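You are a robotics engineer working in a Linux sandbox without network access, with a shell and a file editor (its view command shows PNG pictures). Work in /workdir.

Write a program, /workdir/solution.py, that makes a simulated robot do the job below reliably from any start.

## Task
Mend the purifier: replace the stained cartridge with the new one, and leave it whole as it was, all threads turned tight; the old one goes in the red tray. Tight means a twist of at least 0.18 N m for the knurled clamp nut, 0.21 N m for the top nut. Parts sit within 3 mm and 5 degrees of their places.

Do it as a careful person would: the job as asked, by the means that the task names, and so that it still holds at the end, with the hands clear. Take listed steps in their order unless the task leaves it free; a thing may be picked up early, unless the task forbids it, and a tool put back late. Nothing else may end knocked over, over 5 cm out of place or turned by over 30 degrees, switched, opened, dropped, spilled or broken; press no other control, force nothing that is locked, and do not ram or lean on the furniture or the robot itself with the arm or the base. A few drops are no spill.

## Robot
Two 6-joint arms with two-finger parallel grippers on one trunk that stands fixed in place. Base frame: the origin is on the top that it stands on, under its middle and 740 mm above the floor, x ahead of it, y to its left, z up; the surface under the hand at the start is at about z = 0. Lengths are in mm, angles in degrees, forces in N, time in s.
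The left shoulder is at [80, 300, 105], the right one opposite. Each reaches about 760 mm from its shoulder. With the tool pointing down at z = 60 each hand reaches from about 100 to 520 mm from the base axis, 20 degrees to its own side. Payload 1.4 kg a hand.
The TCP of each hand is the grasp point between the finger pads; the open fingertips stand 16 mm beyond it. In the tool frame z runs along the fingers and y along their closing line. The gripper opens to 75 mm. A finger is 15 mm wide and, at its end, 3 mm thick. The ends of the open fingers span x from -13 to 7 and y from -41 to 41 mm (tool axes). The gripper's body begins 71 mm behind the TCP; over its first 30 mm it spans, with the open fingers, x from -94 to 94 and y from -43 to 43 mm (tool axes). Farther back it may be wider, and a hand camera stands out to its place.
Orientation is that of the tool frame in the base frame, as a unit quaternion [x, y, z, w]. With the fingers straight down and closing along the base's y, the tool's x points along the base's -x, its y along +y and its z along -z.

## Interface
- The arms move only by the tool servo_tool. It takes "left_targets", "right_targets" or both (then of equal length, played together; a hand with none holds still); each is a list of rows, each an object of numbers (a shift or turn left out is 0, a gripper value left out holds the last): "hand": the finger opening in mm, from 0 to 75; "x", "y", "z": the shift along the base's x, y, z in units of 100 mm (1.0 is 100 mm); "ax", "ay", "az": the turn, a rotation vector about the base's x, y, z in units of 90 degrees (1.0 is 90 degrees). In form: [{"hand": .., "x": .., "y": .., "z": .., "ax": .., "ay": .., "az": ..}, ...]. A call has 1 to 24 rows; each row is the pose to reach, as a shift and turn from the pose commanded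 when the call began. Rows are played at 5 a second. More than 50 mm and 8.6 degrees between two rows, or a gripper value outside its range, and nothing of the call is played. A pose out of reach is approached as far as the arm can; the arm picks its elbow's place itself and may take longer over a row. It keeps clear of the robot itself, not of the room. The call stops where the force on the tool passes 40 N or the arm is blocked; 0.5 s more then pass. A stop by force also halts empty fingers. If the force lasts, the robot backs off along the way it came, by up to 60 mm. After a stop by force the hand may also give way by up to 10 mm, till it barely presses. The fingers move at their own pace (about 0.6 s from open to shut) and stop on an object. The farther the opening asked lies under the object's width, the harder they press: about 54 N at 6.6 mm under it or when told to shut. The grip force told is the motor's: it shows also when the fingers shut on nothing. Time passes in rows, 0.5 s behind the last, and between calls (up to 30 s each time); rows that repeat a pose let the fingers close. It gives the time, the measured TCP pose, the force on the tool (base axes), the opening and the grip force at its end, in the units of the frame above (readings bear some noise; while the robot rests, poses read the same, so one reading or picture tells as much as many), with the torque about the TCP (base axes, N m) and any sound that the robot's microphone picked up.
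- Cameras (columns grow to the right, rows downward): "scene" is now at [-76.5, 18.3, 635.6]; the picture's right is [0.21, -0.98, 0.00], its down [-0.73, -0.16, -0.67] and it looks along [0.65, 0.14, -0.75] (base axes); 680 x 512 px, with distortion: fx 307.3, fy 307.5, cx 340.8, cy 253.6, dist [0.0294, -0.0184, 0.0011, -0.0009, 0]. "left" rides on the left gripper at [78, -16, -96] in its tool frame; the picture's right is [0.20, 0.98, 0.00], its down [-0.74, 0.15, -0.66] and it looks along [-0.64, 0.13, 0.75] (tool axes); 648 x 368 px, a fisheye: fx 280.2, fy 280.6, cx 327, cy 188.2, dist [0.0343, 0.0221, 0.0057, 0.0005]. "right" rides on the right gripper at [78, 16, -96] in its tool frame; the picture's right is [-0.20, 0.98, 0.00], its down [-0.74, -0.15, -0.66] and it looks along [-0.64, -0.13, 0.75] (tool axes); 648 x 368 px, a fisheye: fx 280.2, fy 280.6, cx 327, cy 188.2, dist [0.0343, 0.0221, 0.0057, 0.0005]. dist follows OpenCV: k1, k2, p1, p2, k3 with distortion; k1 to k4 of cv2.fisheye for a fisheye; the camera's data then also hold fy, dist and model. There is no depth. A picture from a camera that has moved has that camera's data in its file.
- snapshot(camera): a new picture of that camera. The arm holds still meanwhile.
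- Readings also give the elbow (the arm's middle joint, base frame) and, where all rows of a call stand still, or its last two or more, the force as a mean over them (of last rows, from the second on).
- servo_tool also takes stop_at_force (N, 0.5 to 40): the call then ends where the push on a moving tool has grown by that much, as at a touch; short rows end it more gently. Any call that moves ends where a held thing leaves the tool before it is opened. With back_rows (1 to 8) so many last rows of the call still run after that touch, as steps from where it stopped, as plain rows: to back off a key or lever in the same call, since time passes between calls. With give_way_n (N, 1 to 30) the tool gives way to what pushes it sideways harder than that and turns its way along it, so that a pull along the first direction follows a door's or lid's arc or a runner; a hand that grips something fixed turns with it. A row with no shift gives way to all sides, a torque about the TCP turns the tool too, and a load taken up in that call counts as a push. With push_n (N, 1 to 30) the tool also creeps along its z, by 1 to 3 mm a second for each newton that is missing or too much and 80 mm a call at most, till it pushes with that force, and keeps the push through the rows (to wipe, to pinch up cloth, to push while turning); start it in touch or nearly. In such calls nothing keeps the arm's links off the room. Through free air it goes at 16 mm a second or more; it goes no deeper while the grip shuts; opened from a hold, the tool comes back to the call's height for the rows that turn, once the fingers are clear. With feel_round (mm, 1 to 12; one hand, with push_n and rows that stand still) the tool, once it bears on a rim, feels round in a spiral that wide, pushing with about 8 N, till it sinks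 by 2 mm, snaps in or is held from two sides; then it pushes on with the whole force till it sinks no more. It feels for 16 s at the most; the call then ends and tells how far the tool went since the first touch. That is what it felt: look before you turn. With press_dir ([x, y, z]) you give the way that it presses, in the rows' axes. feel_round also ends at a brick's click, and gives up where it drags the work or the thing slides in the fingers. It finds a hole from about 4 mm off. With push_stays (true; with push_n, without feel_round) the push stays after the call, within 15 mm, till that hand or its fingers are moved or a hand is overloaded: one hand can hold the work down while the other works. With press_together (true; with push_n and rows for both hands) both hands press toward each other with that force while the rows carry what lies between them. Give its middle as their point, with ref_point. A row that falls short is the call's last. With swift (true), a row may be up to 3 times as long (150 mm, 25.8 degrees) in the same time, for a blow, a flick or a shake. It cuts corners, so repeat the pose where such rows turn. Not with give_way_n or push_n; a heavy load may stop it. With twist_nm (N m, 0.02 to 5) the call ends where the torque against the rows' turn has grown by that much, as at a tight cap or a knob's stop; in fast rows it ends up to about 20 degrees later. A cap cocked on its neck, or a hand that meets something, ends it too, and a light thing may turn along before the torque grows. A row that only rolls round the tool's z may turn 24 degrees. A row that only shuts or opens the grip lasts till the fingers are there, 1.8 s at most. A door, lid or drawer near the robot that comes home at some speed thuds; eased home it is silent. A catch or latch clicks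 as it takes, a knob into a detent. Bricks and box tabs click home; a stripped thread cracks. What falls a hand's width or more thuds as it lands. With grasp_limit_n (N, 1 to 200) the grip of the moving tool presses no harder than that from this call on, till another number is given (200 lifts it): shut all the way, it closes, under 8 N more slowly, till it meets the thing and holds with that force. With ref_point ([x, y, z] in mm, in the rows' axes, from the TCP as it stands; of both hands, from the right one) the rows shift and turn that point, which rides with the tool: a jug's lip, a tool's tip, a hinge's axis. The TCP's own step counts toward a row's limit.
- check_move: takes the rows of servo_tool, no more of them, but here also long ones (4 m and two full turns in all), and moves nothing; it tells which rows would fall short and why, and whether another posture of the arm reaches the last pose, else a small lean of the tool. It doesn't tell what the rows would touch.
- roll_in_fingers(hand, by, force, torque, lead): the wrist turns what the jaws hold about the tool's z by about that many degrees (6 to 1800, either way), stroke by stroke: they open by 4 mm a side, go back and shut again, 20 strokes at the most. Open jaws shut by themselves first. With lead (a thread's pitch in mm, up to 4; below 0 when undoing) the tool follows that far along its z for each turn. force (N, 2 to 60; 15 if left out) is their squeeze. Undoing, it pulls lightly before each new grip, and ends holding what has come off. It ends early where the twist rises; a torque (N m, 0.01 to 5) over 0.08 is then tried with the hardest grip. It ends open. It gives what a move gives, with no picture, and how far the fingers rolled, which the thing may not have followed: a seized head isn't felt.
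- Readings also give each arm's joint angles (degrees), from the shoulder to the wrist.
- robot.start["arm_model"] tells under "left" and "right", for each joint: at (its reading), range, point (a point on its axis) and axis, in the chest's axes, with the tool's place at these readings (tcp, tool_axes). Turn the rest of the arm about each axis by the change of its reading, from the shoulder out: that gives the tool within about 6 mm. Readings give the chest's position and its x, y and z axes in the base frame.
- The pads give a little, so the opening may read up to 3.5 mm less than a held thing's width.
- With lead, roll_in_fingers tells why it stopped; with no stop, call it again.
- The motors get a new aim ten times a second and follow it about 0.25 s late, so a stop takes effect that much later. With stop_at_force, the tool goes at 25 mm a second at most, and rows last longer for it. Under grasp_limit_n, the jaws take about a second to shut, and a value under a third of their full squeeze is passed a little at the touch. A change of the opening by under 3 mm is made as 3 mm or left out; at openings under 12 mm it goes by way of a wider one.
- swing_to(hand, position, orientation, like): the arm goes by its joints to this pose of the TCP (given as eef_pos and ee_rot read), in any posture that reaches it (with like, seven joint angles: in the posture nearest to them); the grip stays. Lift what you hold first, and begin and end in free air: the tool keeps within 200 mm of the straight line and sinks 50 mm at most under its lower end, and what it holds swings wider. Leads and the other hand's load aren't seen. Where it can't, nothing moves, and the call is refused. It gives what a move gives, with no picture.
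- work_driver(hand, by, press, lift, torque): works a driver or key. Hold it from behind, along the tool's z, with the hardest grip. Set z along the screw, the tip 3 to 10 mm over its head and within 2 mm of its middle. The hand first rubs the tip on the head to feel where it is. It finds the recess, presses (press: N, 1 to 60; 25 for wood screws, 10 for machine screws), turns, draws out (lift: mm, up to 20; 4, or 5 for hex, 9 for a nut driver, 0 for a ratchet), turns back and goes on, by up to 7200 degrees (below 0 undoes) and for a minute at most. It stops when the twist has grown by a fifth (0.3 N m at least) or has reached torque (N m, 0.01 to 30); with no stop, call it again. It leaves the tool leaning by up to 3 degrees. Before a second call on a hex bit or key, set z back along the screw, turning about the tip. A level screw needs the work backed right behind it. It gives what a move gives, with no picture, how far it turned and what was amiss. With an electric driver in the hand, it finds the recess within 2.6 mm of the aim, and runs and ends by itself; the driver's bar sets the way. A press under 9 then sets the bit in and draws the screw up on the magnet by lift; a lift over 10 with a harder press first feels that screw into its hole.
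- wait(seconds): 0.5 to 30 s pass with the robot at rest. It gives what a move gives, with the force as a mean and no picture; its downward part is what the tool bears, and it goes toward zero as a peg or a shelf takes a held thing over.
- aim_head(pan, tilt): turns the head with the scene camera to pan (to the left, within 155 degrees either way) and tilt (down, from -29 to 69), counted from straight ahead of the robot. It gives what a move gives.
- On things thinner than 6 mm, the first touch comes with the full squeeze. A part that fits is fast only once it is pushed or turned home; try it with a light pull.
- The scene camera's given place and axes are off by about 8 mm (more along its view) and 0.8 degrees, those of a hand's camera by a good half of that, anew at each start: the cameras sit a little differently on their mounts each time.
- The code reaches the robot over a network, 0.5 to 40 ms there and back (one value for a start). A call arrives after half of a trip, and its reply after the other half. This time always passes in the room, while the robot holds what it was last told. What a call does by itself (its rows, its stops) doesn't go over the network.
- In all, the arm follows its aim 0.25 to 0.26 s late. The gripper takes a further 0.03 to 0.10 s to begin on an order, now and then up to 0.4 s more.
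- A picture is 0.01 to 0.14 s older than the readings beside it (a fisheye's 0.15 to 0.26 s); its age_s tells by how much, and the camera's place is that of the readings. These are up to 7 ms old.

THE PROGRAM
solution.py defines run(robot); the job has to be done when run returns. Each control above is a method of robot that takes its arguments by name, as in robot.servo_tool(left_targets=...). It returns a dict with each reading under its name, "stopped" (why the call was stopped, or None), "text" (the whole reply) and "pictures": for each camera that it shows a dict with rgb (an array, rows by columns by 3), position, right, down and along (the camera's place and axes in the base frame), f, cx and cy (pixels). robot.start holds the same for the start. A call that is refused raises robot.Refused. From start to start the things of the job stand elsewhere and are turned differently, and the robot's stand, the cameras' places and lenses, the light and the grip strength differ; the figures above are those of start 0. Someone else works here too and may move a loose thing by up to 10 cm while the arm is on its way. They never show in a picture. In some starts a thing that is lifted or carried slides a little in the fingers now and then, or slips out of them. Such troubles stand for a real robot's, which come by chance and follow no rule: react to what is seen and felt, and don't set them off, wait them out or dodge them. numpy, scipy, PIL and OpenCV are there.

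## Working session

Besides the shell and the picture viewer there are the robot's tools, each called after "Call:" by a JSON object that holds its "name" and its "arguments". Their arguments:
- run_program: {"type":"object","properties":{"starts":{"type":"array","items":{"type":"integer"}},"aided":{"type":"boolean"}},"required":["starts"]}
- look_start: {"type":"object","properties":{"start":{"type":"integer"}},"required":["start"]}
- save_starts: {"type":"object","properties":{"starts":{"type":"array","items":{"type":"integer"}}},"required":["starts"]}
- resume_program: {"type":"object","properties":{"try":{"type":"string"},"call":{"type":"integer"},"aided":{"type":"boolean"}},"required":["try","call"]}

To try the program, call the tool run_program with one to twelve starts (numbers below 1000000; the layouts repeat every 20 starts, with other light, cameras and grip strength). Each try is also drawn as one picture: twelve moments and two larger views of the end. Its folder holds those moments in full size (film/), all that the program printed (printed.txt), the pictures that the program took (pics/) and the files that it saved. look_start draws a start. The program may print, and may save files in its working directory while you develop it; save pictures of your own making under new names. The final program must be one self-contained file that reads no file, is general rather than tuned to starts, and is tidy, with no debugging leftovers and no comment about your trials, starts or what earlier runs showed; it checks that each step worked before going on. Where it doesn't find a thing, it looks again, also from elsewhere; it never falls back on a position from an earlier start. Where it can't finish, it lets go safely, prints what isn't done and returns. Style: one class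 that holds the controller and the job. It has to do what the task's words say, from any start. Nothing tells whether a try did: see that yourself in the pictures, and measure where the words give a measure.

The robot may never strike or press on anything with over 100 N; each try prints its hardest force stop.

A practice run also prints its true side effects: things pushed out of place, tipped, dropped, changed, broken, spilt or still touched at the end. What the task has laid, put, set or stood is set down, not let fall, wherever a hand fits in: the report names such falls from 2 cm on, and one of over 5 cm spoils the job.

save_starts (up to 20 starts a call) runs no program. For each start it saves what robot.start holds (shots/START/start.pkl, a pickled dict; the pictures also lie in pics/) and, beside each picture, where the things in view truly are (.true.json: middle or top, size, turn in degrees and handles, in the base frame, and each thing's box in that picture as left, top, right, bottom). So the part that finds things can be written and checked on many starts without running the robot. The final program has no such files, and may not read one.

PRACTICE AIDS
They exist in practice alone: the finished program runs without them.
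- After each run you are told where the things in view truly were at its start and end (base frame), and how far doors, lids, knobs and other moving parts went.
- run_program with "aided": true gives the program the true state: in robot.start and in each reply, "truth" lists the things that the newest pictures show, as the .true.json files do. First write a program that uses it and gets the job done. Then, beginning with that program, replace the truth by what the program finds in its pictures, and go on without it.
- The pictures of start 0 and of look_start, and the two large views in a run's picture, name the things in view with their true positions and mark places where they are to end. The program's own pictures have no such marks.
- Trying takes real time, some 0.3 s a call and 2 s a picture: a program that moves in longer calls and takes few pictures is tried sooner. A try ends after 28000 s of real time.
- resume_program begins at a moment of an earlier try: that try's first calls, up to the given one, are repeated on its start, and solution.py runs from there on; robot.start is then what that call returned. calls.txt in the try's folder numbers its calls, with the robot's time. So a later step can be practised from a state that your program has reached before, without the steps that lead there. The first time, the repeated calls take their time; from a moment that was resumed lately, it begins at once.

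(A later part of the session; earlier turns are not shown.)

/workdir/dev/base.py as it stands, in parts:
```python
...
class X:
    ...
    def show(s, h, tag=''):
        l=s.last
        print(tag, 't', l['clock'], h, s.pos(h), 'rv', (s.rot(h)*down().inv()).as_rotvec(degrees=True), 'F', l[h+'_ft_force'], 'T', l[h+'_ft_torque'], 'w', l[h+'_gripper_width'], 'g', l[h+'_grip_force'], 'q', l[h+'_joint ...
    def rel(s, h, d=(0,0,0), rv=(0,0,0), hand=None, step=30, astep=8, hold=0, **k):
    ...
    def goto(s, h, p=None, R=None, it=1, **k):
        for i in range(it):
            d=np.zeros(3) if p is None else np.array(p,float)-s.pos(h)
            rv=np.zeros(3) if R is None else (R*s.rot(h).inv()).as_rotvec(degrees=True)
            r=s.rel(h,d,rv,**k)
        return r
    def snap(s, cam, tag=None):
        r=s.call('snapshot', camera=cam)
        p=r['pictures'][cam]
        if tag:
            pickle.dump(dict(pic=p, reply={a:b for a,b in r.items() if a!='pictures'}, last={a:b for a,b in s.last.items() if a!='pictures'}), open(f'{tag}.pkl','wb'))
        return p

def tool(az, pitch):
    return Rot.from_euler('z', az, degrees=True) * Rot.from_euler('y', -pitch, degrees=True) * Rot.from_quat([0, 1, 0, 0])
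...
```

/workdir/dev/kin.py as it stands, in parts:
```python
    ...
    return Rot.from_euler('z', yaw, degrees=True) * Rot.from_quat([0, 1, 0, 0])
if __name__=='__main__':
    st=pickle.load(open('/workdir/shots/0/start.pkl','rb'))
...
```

```bash
cd /workdir/runs/004_start0; ls; cat > /workdir/dev/mont.py <<'EOF'
import sys,cv2,numpy as np,pickle
def load(f):
    if f.endswith('.pkl'):
        p=pickle.load(open(f,'rb'))['pic']; im=p['rgb'][:,:,::-1]
    else: im=cv2.imread(f)
    if im.shape[0]==368: im=im[::-1,::-1]
    im=im.copy(); cv2.putText(im,f.split('/')[-1],(4,14),0,0.5,(0,255,255),1)
    return im
def mont(ims,cols,scale=1,out='/workdir/pics/a.png'):
    H=max(i.shape[0] for i in ims);W=max(i.shape[1] for i in ims)
    ims=[np.pad(i,((0,H-i.shape[0]),(0,W-i.shape[1]),(0,0))) for i in ims]
    while len(ims)%cols: ims.append(np.zeros_like(ims[0]))
    m=np.vstack([np.hstack(ims[i:i+cols]) for i in range(0,len(ims),cols)])
    if scale!=1: m=cv2.resize(m,None,fx=scale,fy=scale,interpolation=cv2.INTER_AREA if scale<1 else cv2.INTER_CUBIC)
    cv2.imwrite(out,m)
if __name__=='__main__':
    mont([load(f) for f in sys.argv[3:]],int(sys.argv[1]),float(sys.argv[2]))
EOF
find . -name "*.pkl" | head -3; python3 /workdir/dev/mont.py 3 0.85 $(for i in 0 1 2 3 4 6 7 8 9; do find . -name v$i.pkl; done)
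```

```text
calls.txt
film
film.png
pics
printed.txt
s0.pkl
solution.py
v0.pkl
v1.pkl
v10.pkl
v2.pkl
v3.pkl
v4.pkl
v5.pkl
v6.pkl
v7.pkl
v8.pkl
v9.pkl
w0.pkl
w15.pkl
w30.pkl
w45.pkl
w60.pkl
./w60.pkl
./v2.pkl
./w0.pkl
```

View /workdir/pics/a.png

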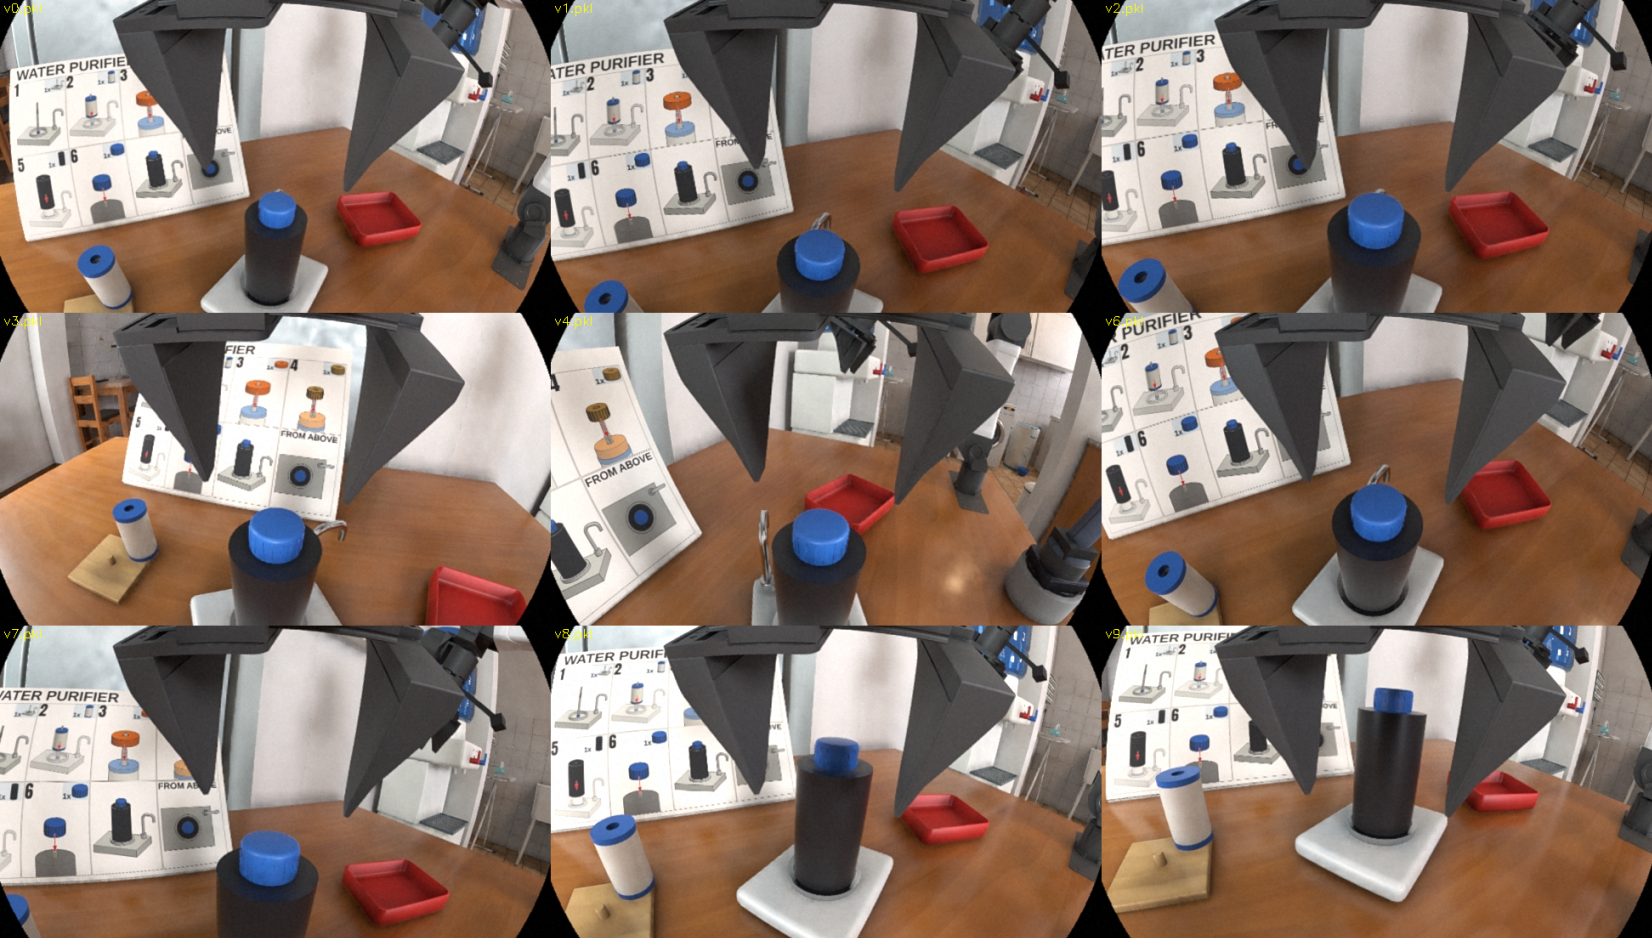

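```bash
cd /workdir; cat > dev/vis.py <<'EOF'
import numpy as np, cv2, pickle
from scipy.spatial.transform import Rotation as Rot
from scipy.optimize import least_squares
from scipy.ndimage import map_coordinates
np.set_printoptions(precision=2, suppress=True, linewidth=160)
class Cam:
    def __init__(s,p):
        s.rgb=p['rgb']; s.t=np.array(p['position'],float)
        s.R=Rot.from_matrix(np.array([p['right'],p['down'],p['along']]).T).as_matrix()
        s.f=np.array([p['f'],p['fy']]); s.c=np.array([p['cx'],p['cy']]); s.k=np.array(p['dist'],float); s.fish=p['model']=='fisheye'
    def pix(s,Q):
        Q=np.atleast_2d(Q)
        if s.fish:
            r=np.hypot(Q[:,0],Q[:,1])+1e-12; th=np.arctan2(r,Q[:,2]); k=s.k
            d=th*(1+k[0]*th**2+k[1]*th**4+k[2]*th**6+k[3]*th**8)
            return Q[:,:2]*(d/r)[:,None]*s.f+s.c
        x,y=Q[:,0]/Q[:,2],Q[:,1]/Q[:,2]; r2=x*x+y*y; k=s.k
        g=1+k[0]*r2+k[1]*r2**2+k[4]*r2**3
        return np.c_[x*g+2*k[2]*x*y+k[3]*(r2+2*x*x),y*g+k[2]*(r2+2*y*y)+2*k[3]*x*y]*s.f+s.c
    def proj(s,P): return s.pix((np.atleast_2d(P)-s.t)@s.R)
    def ray(s,uv):
        uv=np.atleast_2d(np.array(uv,float)); K=np.array([[s.f[0],0,s.c[0]],[0,s.f[1],s.c[1]],[0,0,1]])
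        if s.fish:
            m=(uv-s.c)/s.f; d=np.hypot(*m.T)+1e-12; th=d.copy(); k=s.k
            for i in range(12): th=d/(1+k[0]*th**2+k[1]*th**4+k[2]*th**6+k[3]*th**8)*.5+th*.5
            Q=np.c_[m*(np.sin(th)/d)[:,None],np.cos(th)]
        else:
            m=cv2.undistortPoints(uv[:,None],K,s.k)[:,0]; Q=np.c_[m,np.ones(len(m))]; Q/=np.linalg.norm(Q,axis=1)[:,None]
        return Q@s.R.T
    def hit(s,uv,z):
        d=s.ray(uv); return s.t+d*((z-s.t[2])/d[:,2])[:,None]
def ld(f): return Cam(pickle.load(open(f,'rb'))['pic'])
def circ(c,r,n=72):
    a=np.linspace(0,2*np.pi,n); return np.array(c)+r*np.c_[np.cos(a),np.sin(a),0*a]
def draw(im,uv,S,col=(0,255,0)):
    cv2.polylines(im,[np.int32(np.round(((uv+.5)*S-.5)*16))],False,col,1,cv2.LINE_AA,4)
def big(c,S): return cv2.resize(c.rgb[:,:,::-1],None,fx=S,fy=S,interpolation=cv2.INTER_CUBIC)
EOF
cd dev; python3 -c "
from vis import *
from mont import mont
ims=[]
for k in (0,3,6,9):
    c=ld(f'../runs/004_start0/v{k}.pkl'); S=2; im=big(c,S)
    for xy,z,r in (((282,131),152,16),((282,131),134,16),((282,131),134,29),((282,131),24,29),((345,313),78,21),((345,313),8,21)):
        draw(im,c.proj(circ([*xy,z],r)),S)
    ims.append(im[::-1,::-1][100:,:1000])
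mont(ims,2,0.8)
"
```

```text
(no output)
```

View /workdir/pics/a.png

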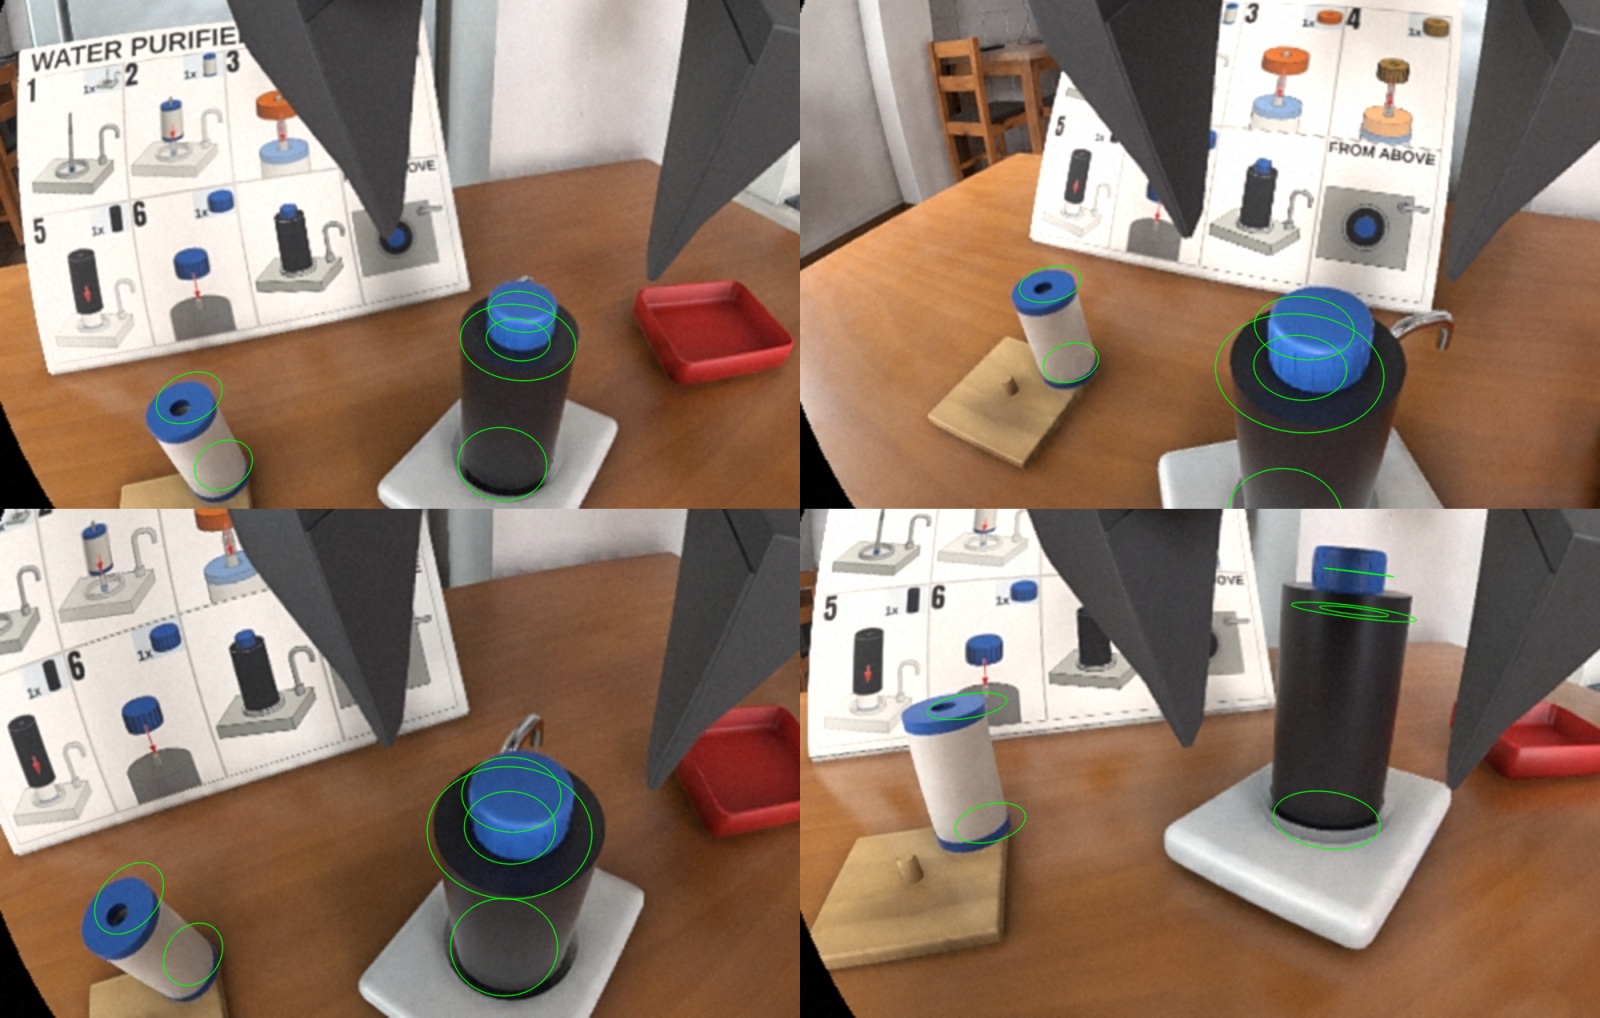

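```bash
cd /workdir/dev; python3 -c "
from vis import *
from mont import mont
ims=[]
for k in ('v10','w45','w15','w0'):
    c=ld(f'../runs/004_start0/{k}.pkl'); S=2; im=big(c,S)
    im=(255*(im/255.)**0.6).astype('uint8')
    d=pickle.load(open(f'../runs/004_start0/{k}.pkl','rb'))['last']
    R=Rot.from_quat(d['left_ee_rot']); p=np.array(d['left_eef_pos']); w=d['left_gripper_width']
    print(R.inv().apply(c.t-p), (R.inv().as_matrix()@c.R).T.round(4).tolist())
    for s in (-1,1):
        draw(im,c.proj(p+R.apply([[0,s*w/2,-40],[0,s*w/2,0],[0,s*w/2,16]])),S)
        draw(im,c.proj(p+R.apply([[-7,s*w/2,0],[7,s*w/2,0]])),S)
    ims.append(im[::-1,::-1][:520,240:1120])
mont(ims,2,0.9)
"
```

```text
[ 79.33 -16.44 -96.53] [[0.204, 0.979, -0.0012], [-0.7388, 0.1532, -0.6563], [-0.6423, 0.1348, 0.7545]]
[ 79.18 -16.46 -96.63] [[0.206, 0.9786, 0.0007], [-0.7384, 0.1559, -0.6561], [-0.6421, 0.1346, 0.7547]]
[ 79.24 -16.27 -96.56] [[0.2048, 0.9788, 0.0009], [-0.7387, 0.1552, -0.6559], [-0.6422, 0.1337, 0.7548]]
[ 79.22 -16.18 -96.37] [[0.2043, 0.9789, -0.0008], [-0.7379, 0.1535, -0.6572], [-0.6432, 0.1349, 0.7537]]
```

View /workdir/pics/a.png

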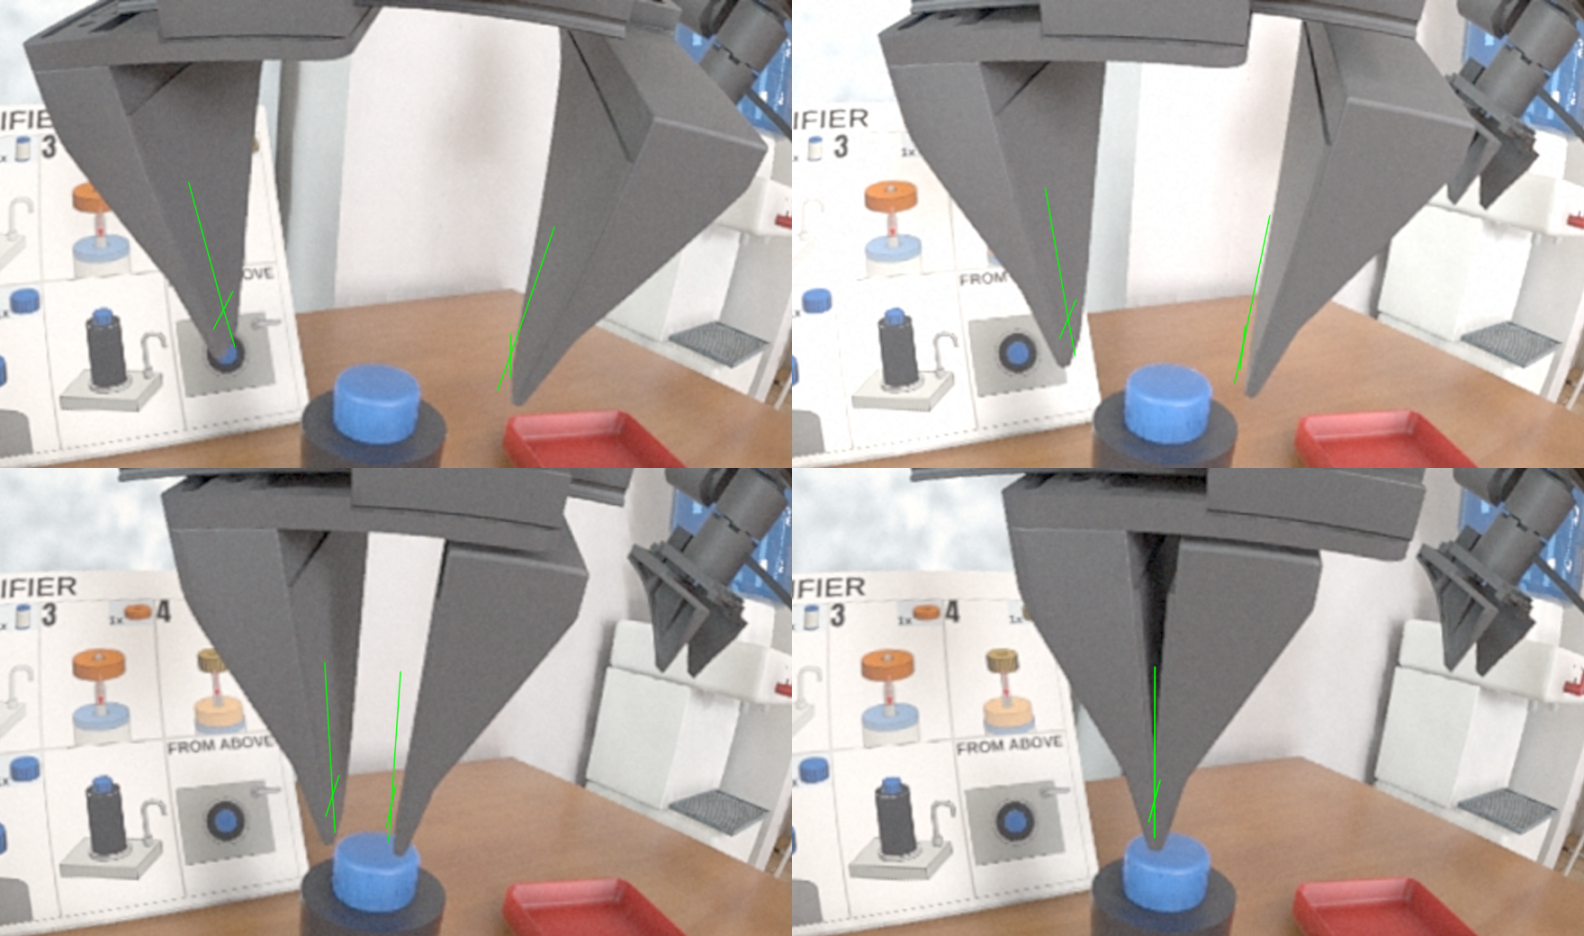

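```bash
cd /workdir/dev; python3 -c "
from vis import *
from mont import mont
ims=[]
for s in range(20):
    d=pickle.load(open(f'../shots/{s}/start.pkl','rb'))
    out=''
    for h in ('left','right'):
        c=Cam(d['pictures'][h])
        R=Rot.from_quat(d[h+'_ee_rot']); p=np.array(d[h+'_eef_pos']); w=d[h+'_gripper_width']
        out+=f'{R.inv().apply(c.t-p)} {(R.inv()*Rot.from_matrix(c.R)).as_rotvec(degrees=True)} {c.f[0]} {c.c} | '
        if h=='right' and s<8:
            S=2; im=big(c,S)
            for g in (-1,1):
                draw(im,c.proj(p+R.apply([[0,g*w/2,-40],[0,g*w/2,0],[0,g*w/2,16]])),S)
                draw(im,c.proj(p+R.apply([[-7,g*w/2,0],[7,g*w/2,0]])),S)
            ims.append(im[::-1,::-1][:560,120:1120])
    if s<8: print(s,out,c.rgb.shape,c.k)
mont(ims,3,0.5)
"
```

```text
0 [ 78.63 -15.69 -95.93] [-34.4  -27.96  74.68] 280.2 [327.  188.2] | [ 78.57  17.24 -95.72] [-29.46 -36.29  96.75] 280.2 [327.  188.2] |  (368, 648, 3) [0.03 0.02 0.01 0.  ]
1 [ 77.52 -16.3  -96.17] [-34.38 -27.88  74.67] 280.2 [327.  188.2] | [ 77.62  15.59 -96.05] [-29.56 -36.28  96.74] 280.2 [327.  188.2] |  (368, 648, 3) [0.03 0.02 0.01 0.  ]
2 [ 78.83 -15.78 -96.1 ] [-34.32 -27.88  74.64] 280.2 [327.  188.2] | [ 79.01  16.79 -95.84] [-29.56 -36.26  96.8 ] 280.2 [327.  188.2] |  (368, 648, 3) [0.03 0.02 0.01 0.  ]
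3 [ 78.23 -15.79 -96.19] [-34.35 -28.02  74.73] 280.2 [327.  188.2] | [ 78.1   17.09 -95.72] [-29.51 -36.28  96.93] 280.2 [327.  188.2] |  (368, 648, 3) [0.03 0.02 0.01 0.  ]
4 [ 77.62 -16.09 -96.1 ] [-34.34 -27.89  74.68] 280.2 [327.  188.2] | [ 77.65  16.14 -96.29] [-29.39 -36.27  96.74] 280.2 [327.  188.2] |  (368, 648, 3) [0.03 0.02 0.01 0.  ]
5 [ 79.13 -16.09 -95.77] [-34.55 -27.96  74.75] 280.2 [327.  188.2] | [ 79.35  16.62 -95.93] [-29.62 -36.18  96.89] 280.2 [327.  188.2] |  (368, 648, 3) [0.03 0.02 0.01 0.  ]
6 [ 77.61 -16.14 -96.3 ] [-34.33 -27.97  74.65] 280.2 [327.  188.2] | [ 77.45  16.39 -95.77] [-29.35 -36.24  96.89] 280.2 [327.  188.2] |  (368, 648, 3) [0.03 0.02 0.01 0.  ]
7 [ 78.57 -16.04 -96.07] [-34.38 -27.92  74.72] 280.2 [327.  188.2] | [ 79.01  16.49 -95.81] [-29.52 -36.12  96.8 ] 280.2 [327.  188.2] |  (368, 648, 3) [0.03 0.02 0.01 0.  ]
```

View /workdir/pics/a.png

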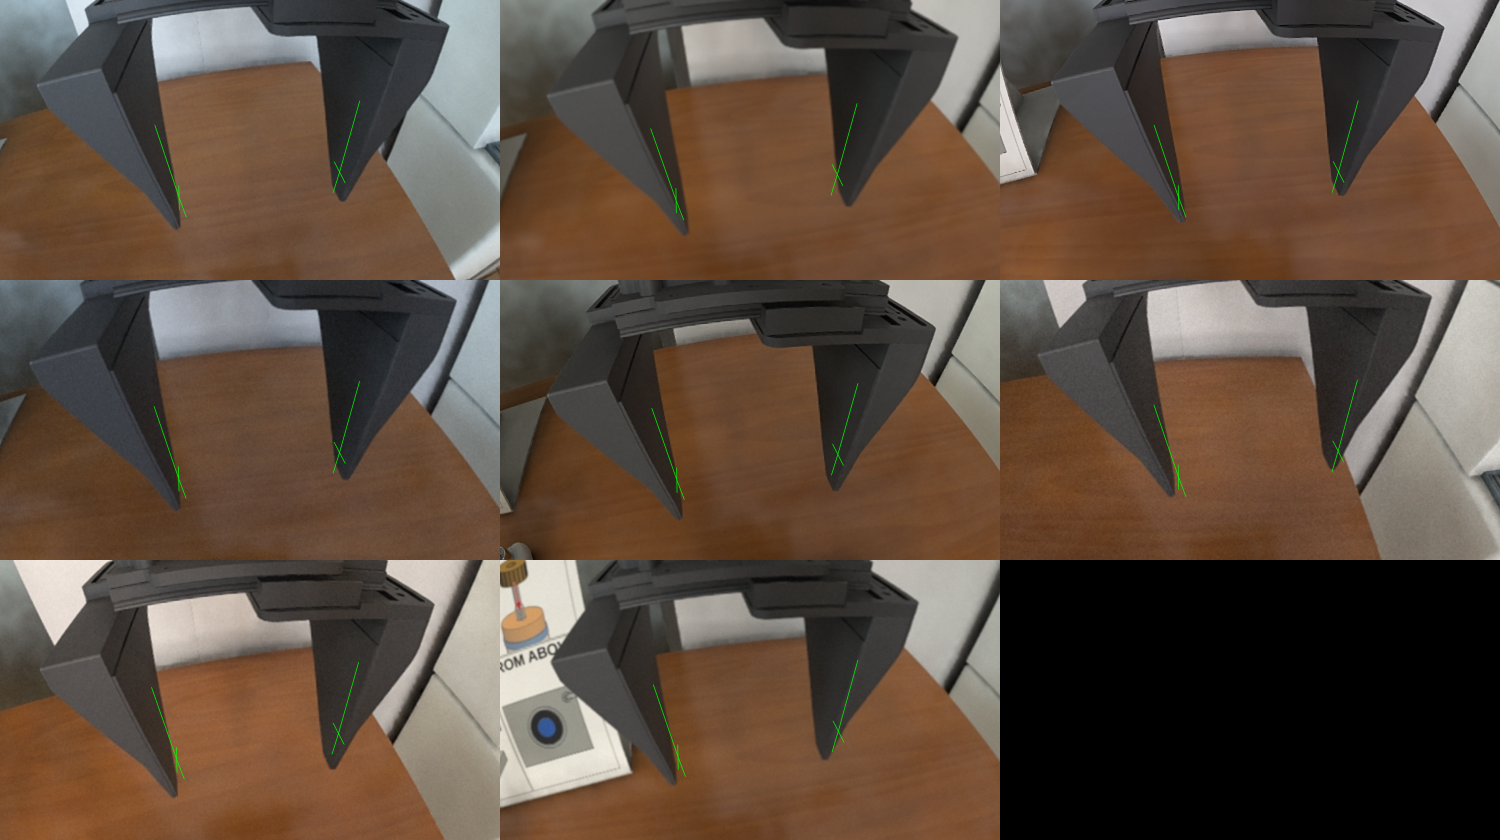

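```bash
cd /workdir; cat > dev/e3.py <<'EOF'
def run(robot):
    x=X(robot)
    x.goto('left',[380,297,230],tool(0,30))
    x.goto('right',[380,-297,230],tool(0,30))
    for h in ('left','right'):
        x.goto(h,None,tool(0,10),hold=2)
        x.goto(h,[330,297*(1 if h=='left' else -1),130],tool(0,0),hold=2)
        for w in (75,55,35,15,0):
            x.rel(h,hand=w,hold=4); x.snap(h,f'{h}_w{w}')
        x.rel(h,hand=75,hold=3)
        x.goto(h,[330,297*(1 if h=='left' else -1),230],tool(0,30),hold=2)
    x.goto('left',[250,-10,220],tool(0,25),it=2,hold=2); x.show('left')
    x.goto('right',[250,-120,250],tool(90,40),it=2,hold=2); x.show('right')
    x.snap('right','g0')
    x.goto('left',[250,-10,220],tool(-45,25),it=2,hold=2); x.show('left')
    x.snap('right','g1')
    x.goto('left',[250,-10,220],tool(-90,25),it=2,hold=2); x.show('left')
    x.snap('right','g2')
    x.rel('left',hand=0,hold=4)
    x.snap('right','g3')
EOF
cat dev/base.py dev/e3.py > solution.py
```

```text
(no output)
```

Call:
{"name": "run_program", "arguments": {"starts": [8]}}

```text
start 8: the program ran to its end; ended at 50 s after 43 calls; force stops 0; side effects: none; picture: runs/005_start8/film.png
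truly, at the start (base frame, mm): purifier foot middle [400.0, 132.0, 72.0], turned -91.0 degrees; new cartridge middle [327.0, 438.0, 19.0], turned 17.0 degrees; purifier housing middle [400.0, 144.0, 79.0], turned -91.0 degrees; top nut middle [400.0, 144.0, 143.0], turned -91.0 degrees; scrap top [296.0, -116.0, 4.0], turned -88.0 degrees; spare board middle [310.0, 340.0, 10.0], turned -90.0 degrees; purifier leaflet middle [607.0, 230.0, 133.0], turned -93.0 degrees; red tray middle [296.0, -116.0, 15.0], turned -88.0 degrees
truly, at the end (base frame, mm): purifier foot middle [400.0, 132.0, 72.0], turned -91.0 degrees; new cartridge middle [327.0, 438.0, 19.0], turned 17.0 degrees; purifier housing middle [400.0, 144.0, 79.0], turned -91.0 degrees; top nut middle [400.0, 144.0, 143.0], turned -91.0 degrees; scrap top [296.0, -116.0, 4.0], turned -88.0 degrees; red tray middle [296.0, -116.0, 15.0], turned -88.0 degrees; spare board middle [310.0, 340.0, 10.0], turned -90.0 degrees; purifier leaflet middle [607.0, 230.0, 133.0], turned -93.0 degrees
 t 37.1 left [250.6  -8.4 219.1] rv [ -0.46 -25.43  -0.23] F [-1.4, 1.4, -1.9] T [0.01, 0.02, -0.07] w 75.0 g 0.0 q [62.6, 17.4, 0.0, 62.1, 87.6, 112.1, 59.9] stop None
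 t 41.6 right [ 249.5 -120.9  250.6] rv [ 31.02 -31.28  85.7 ] F [0.8, -1.4, -1.9] T [0.15, 0.02, -0.01] w 75.0 g 0.1 q [29.4, -12.6, 0.0, 90.1, 80.0, 56.1, -53.3] stop None
 t 44.9 left [250.4 -10.  218.5] rv [ -9.72 -23.47 -44.32] F [0.3, 0.3, 0.5] T [0.04, -0.02, 0.03] w 75.0 g 0.1 q [59.6, 10.8, 0.0, 71.7, 73.4, 96.1, 13.3] stop None
 t 48.2 left [249.2 -10.5 221. ] rv [-19.87 -19.87 -88.56] F [-0.9, 0.9, -1.1] T [-0.02, 0.03, -0.02] w 75.0 g 0.0 q [55.8, 12.6, 0.0, 68.7, 77.5, 76.0, -31.7] stop None
```

```bash
cd /workdir/runs/005_start8; python3 /workdir/dev/mont.py 2 1.2 g0.pkl g1.pkl g2.pkl g3.pkl
```

```text
(no output)
```

View /workdir/pics/a.png

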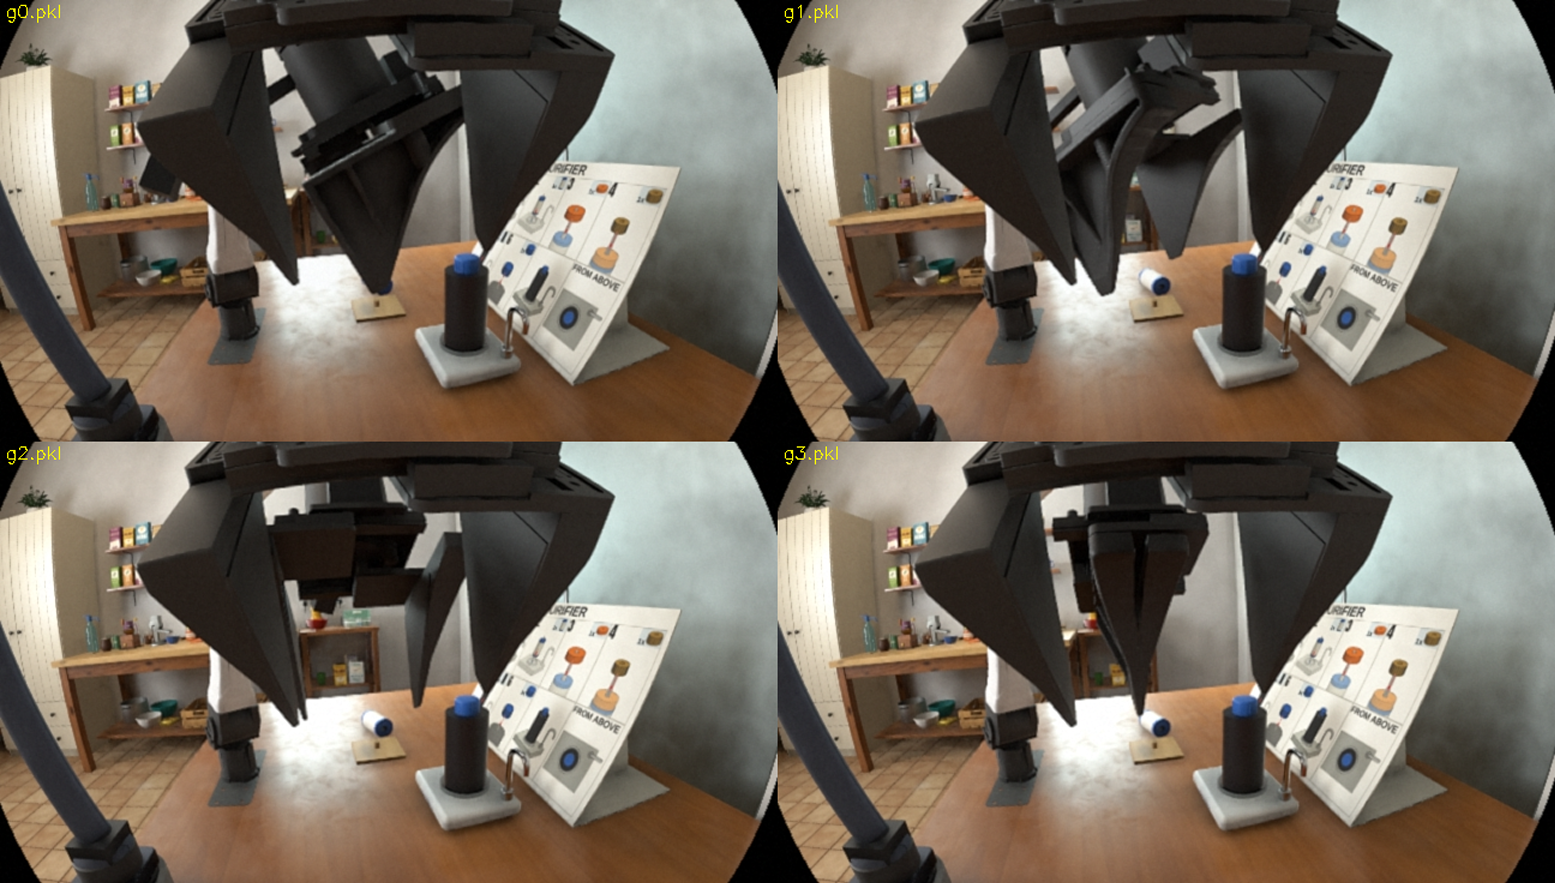

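```bash
cd /workdir/dev; cat >> vis.py <<'EOF'
def zoom(c,box,S,grid=20,gamma=1,fn=None,flip=False):
    x0,y0,x1,y1=box
    im=big(c,S)
    if gamma!=1: im=(255*(im/255.)**gamma).astype('uint8')
    if fn: fn(im,S)
    im=im[max(0,y0)*S:y1*S,max(0,x0)*S:x1*S].copy(); x0=max(0,x0); y0=max(0,y0)
    if flip: return im[::-1,::-1].copy()
    if grid:
        for x in range(-(-x0//grid)*grid,x1,grid):
            X=int((x-x0+.5)*S); cv2.line(im,(X,0),(X,6),(0,255,255),1); cv2.putText(im,str(x),(X-12,18),0,.4,(0,255,255),1)
            for y in range(-(-y0//grid)*grid,y1,grid): cv2.circle(im,(X,int((y-y0+.5)*S)),1,(0,255,255),-1)
        for y in range(-(-y0//grid)*grid,y1,grid):
            Y=int((y-y0+.5)*S); cv2.putText(im,str(y),(0,Y+4),0,.4,(0,255,255),1)
    return im
EOF
python3 -c "
from vis import *
from mont import mont
ims=[]
for k in ('left_w75','left_w15'):
    c=ld(f'../runs/005_start8/{k}.pkl')
    ims.append(zoom(c,(90,130,530,350),3,gamma=.6))
mont(ims,1,1)
"
```

```text
(no output)
```

View /workdir/pics/a.png

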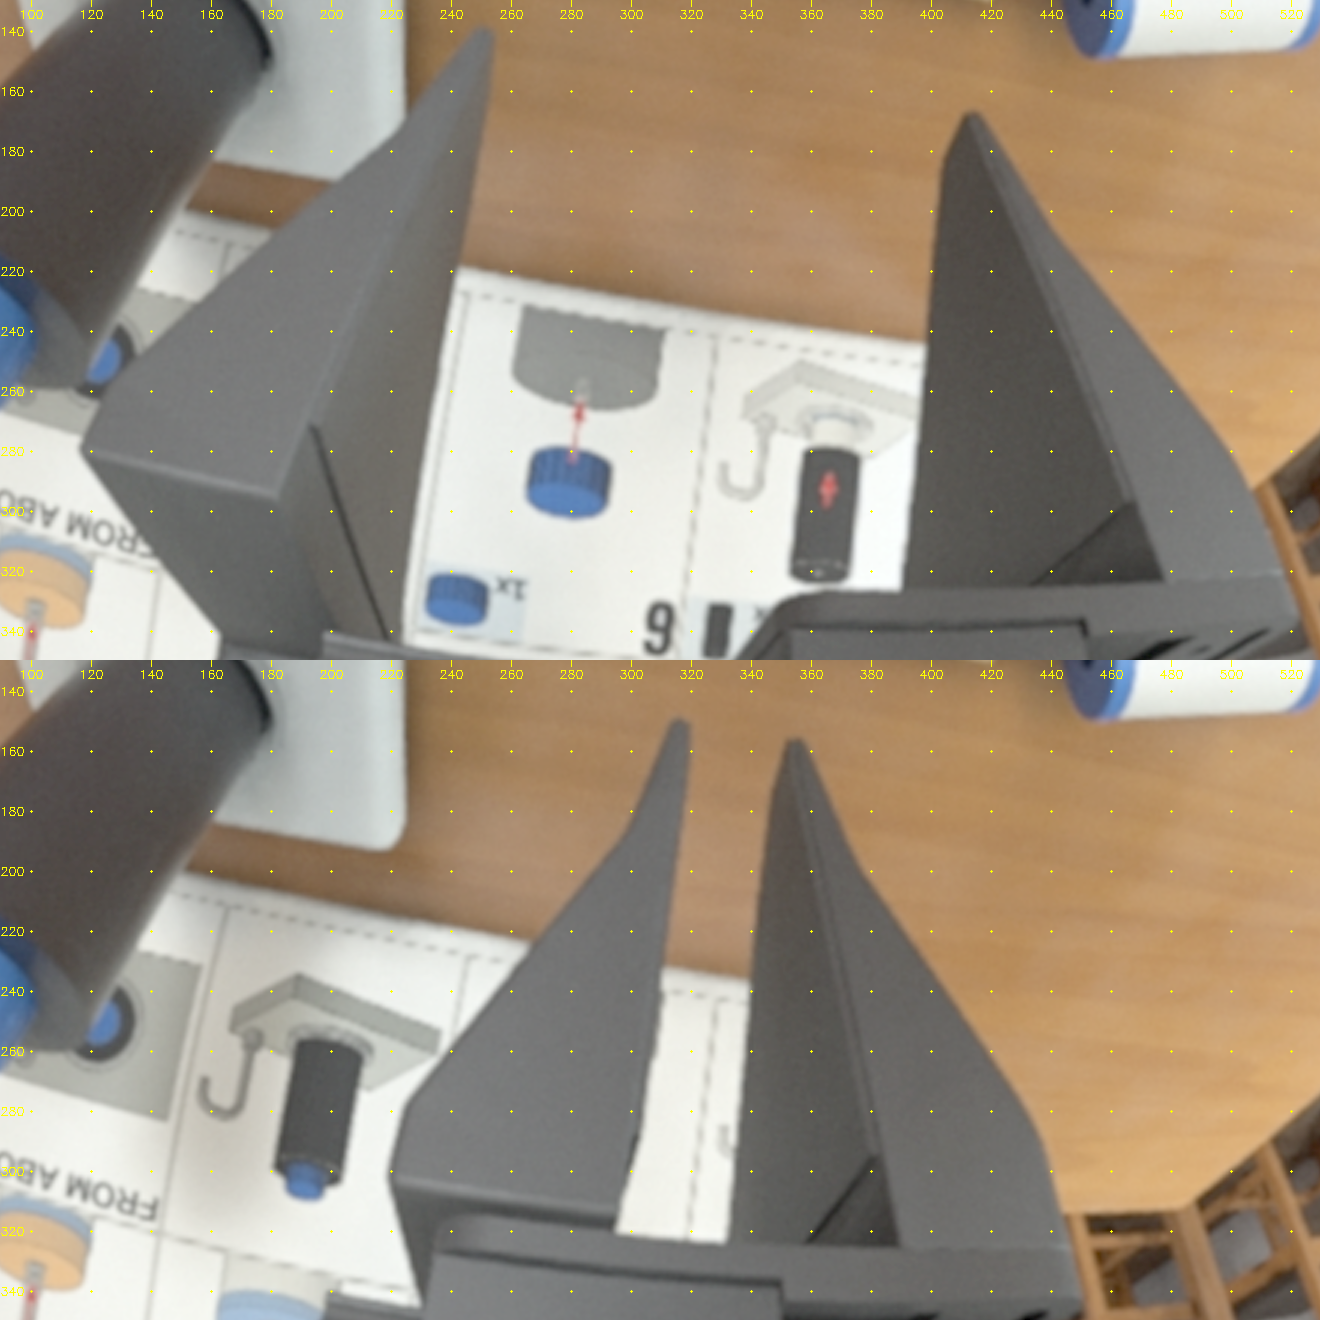

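```bash
cd /workdir/dev; cat > fing.py <<'EOF'
from vis import *
from mont import mont
import glob
MOUNT={'left':(np.array([78.3,-16.1,-96.1]),Rot.from_rotvec([-34.38,-27.93,74.69],degrees=True)),
       'right':(np.array([78.3,16.4,-96.0]),Rot.from_rotvec([-29.5,-36.25,96.82],degrees=True))}
c=ld('../runs/005_start8/left_w75.pkl'); c.t=MOUNT['left'][0]; c.R=MOUNT['left'][1].as_matrix()
obs={'tip':[(75,-1,251,139),(75,1,414,167),(15,-1,316,149),(15,1,354,156)],
'knee':[(75,-1,221,175),(75,1,441,207),(15,-1,299,188),(15,1,377,201)],
'sh':[(75,-1,124,264),(75,1,501,283),(15,-1,225,280),(15,1,436,287)],
'base':[(75,-1,117,280),(15,-1,220,303)],
'inb':[(75,-1,181,295),(15,-1,295,317)],
'far':[(75,1,404,184),(15,1,347,174)]}
def res(x):
    r=[]; c.t=MOUNT['left'][0]+[0,x[-1],0]
    for i,(k,o) in enumerate(obs.items()):
        for w,s,u,v in o:
            p=x[3*i:3*i+3]; r+=list(c.proj([p[0],s*(p[1]+w/2),p[2]])[0]-[u,v])
    return r
x=least_squares(res,np.zeros(19)); print(x.x[:18].reshape(-1,3),x.x[-1],x.fun)
EOF
python3 fing.py
```

```text
[[ 10.02   1.24   9.39]
 [ 10.55   7.04 -18.61]
 [  6.96  25.42 -56.34]
 [  9.22  24.24 -66.28]
 [  9.77   4.67 -66.92]
 [ -1.3    0.79   9.88]] -2.0265290710720434 [-0.72 -0.34 -0.47  0.11  0.39  0.26  0.08 -0.14 -1.88 -0.11  0.48  2.26 -0.1  -0.62 -2.57 -1.96  6.32 -9.26  2.47 11.42 -0.6  -5.7   0.61  7.63  0.01 -0.05
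 -0.01  0.05 -0.38  1.77  0.19 -1.8   0.02 -0.12 -0.02  0.12]
```

```bash
cd /workdir/dev; cat >> vis.py <<'EOF'
MOUNT={'left':(np.array([78.3,-16.2,-96.1]),Rot.from_rotvec([-34.38,-27.93,74.69],degrees=True)),
       'right':(np.array([78.3,16.2,-96.1]),Rot.from_rotvec([-29.5,-36.25,96.82],degrees=True))}
def profiles(img,uv,n,offs):
    t=np.c_[-n[:,1],n[:,0]]; acc=0
    for a in (-1,0,1):
        g=(uv[:,None]+a*t[:,None]+offs[None,:,None]*n[:,None]).astype(np.float32)
        acc=acc+cv2.remap(img,g[...,0],g[...,1],cv2.INTER_CUBIC,borderMode=cv2.BORDER_REPLICATE)
    return acc/3
def peak(score,offs):
    k=np.argmax(score,1); ok=(k>0)&(k<score.shape[1]-1); k=np.clip(k,1,score.shape[1]-2); i=np.arange(len(k))
    a,b,c=score[i,k-1],score[i,k],score[i,k+1]
    d=np.clip(0.5*(a-c)/np.minimum(a-2*b+c,-1e-9),-1,1)
    return offs[k]+d*(offs[1]-offs[0]),b*ok
EOF
cat > fing.py <<'EOF'
from vis import *
from mont import mont
import scipy.sparse as sp
views=[]; groups=[]
for s in range(20):
    d=pickle.load(open(f'../shots/{s}/start.pkl','rb'))
    for h in ('left','right'):
        views.append([Cam(d['pictures'][h]),h,d[h+'_gripper_width'],(s,h)])
for w in (60,45,30,15): views.append([ld(f'../runs/004_start0/w{w}.pkl'),'left',w,(0,'left')])
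for h in ('left','right'):
    for w in (75,55,35,15): views.append([ld(f'../runs/005_start8/{h}_w{w}.pkl'),h,w,(8,h)])
groups=sorted({v[3] for v in views})
# tipI tipO knee sh farI farB
V0=np.array([[7,0,14],[7,2.5,14],[9,7,-15],[12,22,-52],[-4,0,14],[-16,3,-45.]])
V0=np.array([V0,V0])
segs=[(0,1,.25,.75,3,(0,0,1)),(1,2,.08,.9,14,(0,1,0)),(2,3,.08,.8,16,(0,1,0)),(0,4,.25,.8,4,(0,-1,0)),(4,5,.05,.95,24,(0,-1,0))]
def pts(V,h,w):
    P=[];T=[];O=[]
    for f,s in enumerate((-1,1)):
        for k,(a,b,t0,t1,n,o) in enumerate(segs):
            if k>2 and w/2-s*MOUNT[h][0][1]<10: continue
            t=np.linspace(t0,t1,n)[:,None]
            P.append(((V[f,a]*(1-t)+V[f,b]*t)+[0,w/2,0])*[1,s,1]); T.append(np.tile((V[f,b]-V[f,a])*[1,s,1],(n,1))); O.append(np.tile(np.array(o)*[1,s,1],(n,1)))
    return np.vstack(P),np.vstack(T),np.vstack(O)
def setcam(c,h,m):
    c.t=MOUNT[h][0]+m[:3]; c.R=(Rot.from_rotvec(m[3:],degrees=True)*MOUNT[h][1]).as_matrix()
M=np.zeros((len(groups),6)); V=V0.copy()
for v in views: v.append(cv2.GaussianBlur(v[0].rgb.astype(np.float32),(0,0),.6))
for it,reach in enumerate((16,12,8,6,4,3,2,2,2)):
    obs=[]
    for c,h,w,g,img in views:
        setcam(c,h,M[groups.index(g)]); P,T,O=pts(V,h,w); uv=c.proj(P); t=c.proj(P+T*1e-3)-uv; t/=np.linalg.norm(t,axis=1)[:,None]
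        n=np.c_[-t[:,1],t[:,0]]; n*=np.sign(np.sum(n*(c.proj(P+O*.1)-uv),1))[:,None]
        offs=np.arange(-reach-1,reach+1.01,.5); pr=profiles(img,uv,n,offs)
        a,b=pr[:,:-4],pr[:,4:]
        sc=np.linalg.norm(b-a,axis=2)*(b[...,0]>a[...,0])*(np.abs(b[...,0]-a[...,0])>0)
        s,wt=peak(sc,offs[2:-2]); obs.append((uv+s[:,None]*n,n,np.clip((wt-12)/25,0,1)))
    def res(x):
        V=x[:36].reshape(2,6,3); M=x[36:].reshape(-1,6); r=[]
        for (c,h,w,g,img),(q,n,wt) in zip(views,obs):
            setcam(c,h,M[groups.index(g)]); e=np.sum((c.proj(pts(V,h,w)[0])-q)*n,1)*wt
            k=reach/5; r.append(np.sign(e)*np.sqrt(np.log1p((e/k)**2))*k/.4)
        return np.concatenate(r+[(M/[2.5,2.5,2.5,.3,.3,.3]).ravel(),((V-V0)/10).ravel(),((V[0]-V[1])/.5)[[0,1,2,4,5]].ravel()])
    x=np.r_[V.ravel(),M.ravel()]; N=len(res(x)); S=sp.lil_matrix((N,len(x))); S[:,:36]=1; o=0
    for (c,h,w,g,img),ob in zip(views,obs):
        j=36+6*groups.index(g); S[o:o+len(ob[0]),j:j+6]=1; o+=len(ob[0])
    for j in range(M.size): S[o+j,36+j]=1
    sol=least_squares(res,x,jac_sparsity=S,max_nfev=12,x_scale='jac',tr_options=dict(atol=1e-10,btol=1e-10,maxiter=2000)); V=sol.x[:36].reshape(2,6,3); M=sol.x[36:].reshape(-1,6)
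    print(reach,np.sqrt(np.mean(sol.fun**2))*.4)
print(V); print(M.mean(0),M.std(0)); print(M[0::2].mean(0),M[1::2].mean(0)); print(M[:4])
pickle.dump((V,dict(zip(groups,M))),open('fing.pkl','wb'))
ims=[]
for c,h,w,g,img in [views[i] for i in (2,5,43,51)]:
    setcam(c,h,M[groups.index(g)])
    def fn(im,S):
        for p in c.proj(pts(V,h,w)[0]): cv2.circle(im,tuple(np.int32((p+.5)*S)),1,(0,255,0),-1)
    ims.append(zoom(c,(110,120,530,330),2,grid=0,fn=fn))
mont(ims,2)
EOF
time python3 fing.py
```

```text
16 1.2953747104801545
12 1.0048151083123649
8 0.5795890928306311
6 0.36142307874311896
4 0.24999172336253112
3 0.22318693845697168
2 0.1940426461078426
2 0.19433518593183455
2 0.19421425571047068
[[[  6.37   0.21  14.27]
  [  7.21   2.78  14.14]
  [  7.15   7.61 -13.32]
  [  7.29  23.27 -51.33]
  [ -4.66  -0.16  13.25]
  [-33.04   0.98 -18.51]]

 [[  6.41   0.16  14.19]
  [  7.22   2.7   14.22]
  [  7.26   7.62 -13.29]
  [  7.5   23.39 -51.44]
  [ -4.56  -0.18  13.07]
  [-32.72   0.94 -18.79]]]
[ 0.08  0.23 -0.09 -0.01 -0.    0.01] [5.11 2.36 5.6  0.22 0.3  0.24]
[ 0.97  0.92 -0.15  0.05  0.04  0.  ] [-0.82 -0.47 -0.03 -0.06 -0.04  0.02]
[[-1.65  2.81  4.82 -0.07  0.29  0.64]
 [-2.02 -1.09  5.12  0.03 -0.42 -0.26]
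 [ 0.95  0.62  0.78 -0.   -0.58 -0.38]
 [-4.82  1.88  2.33 -0.07 -0.06 -0.27]]
real	1m21.684s
user	1m20.602s
sys	0m0.416s
```

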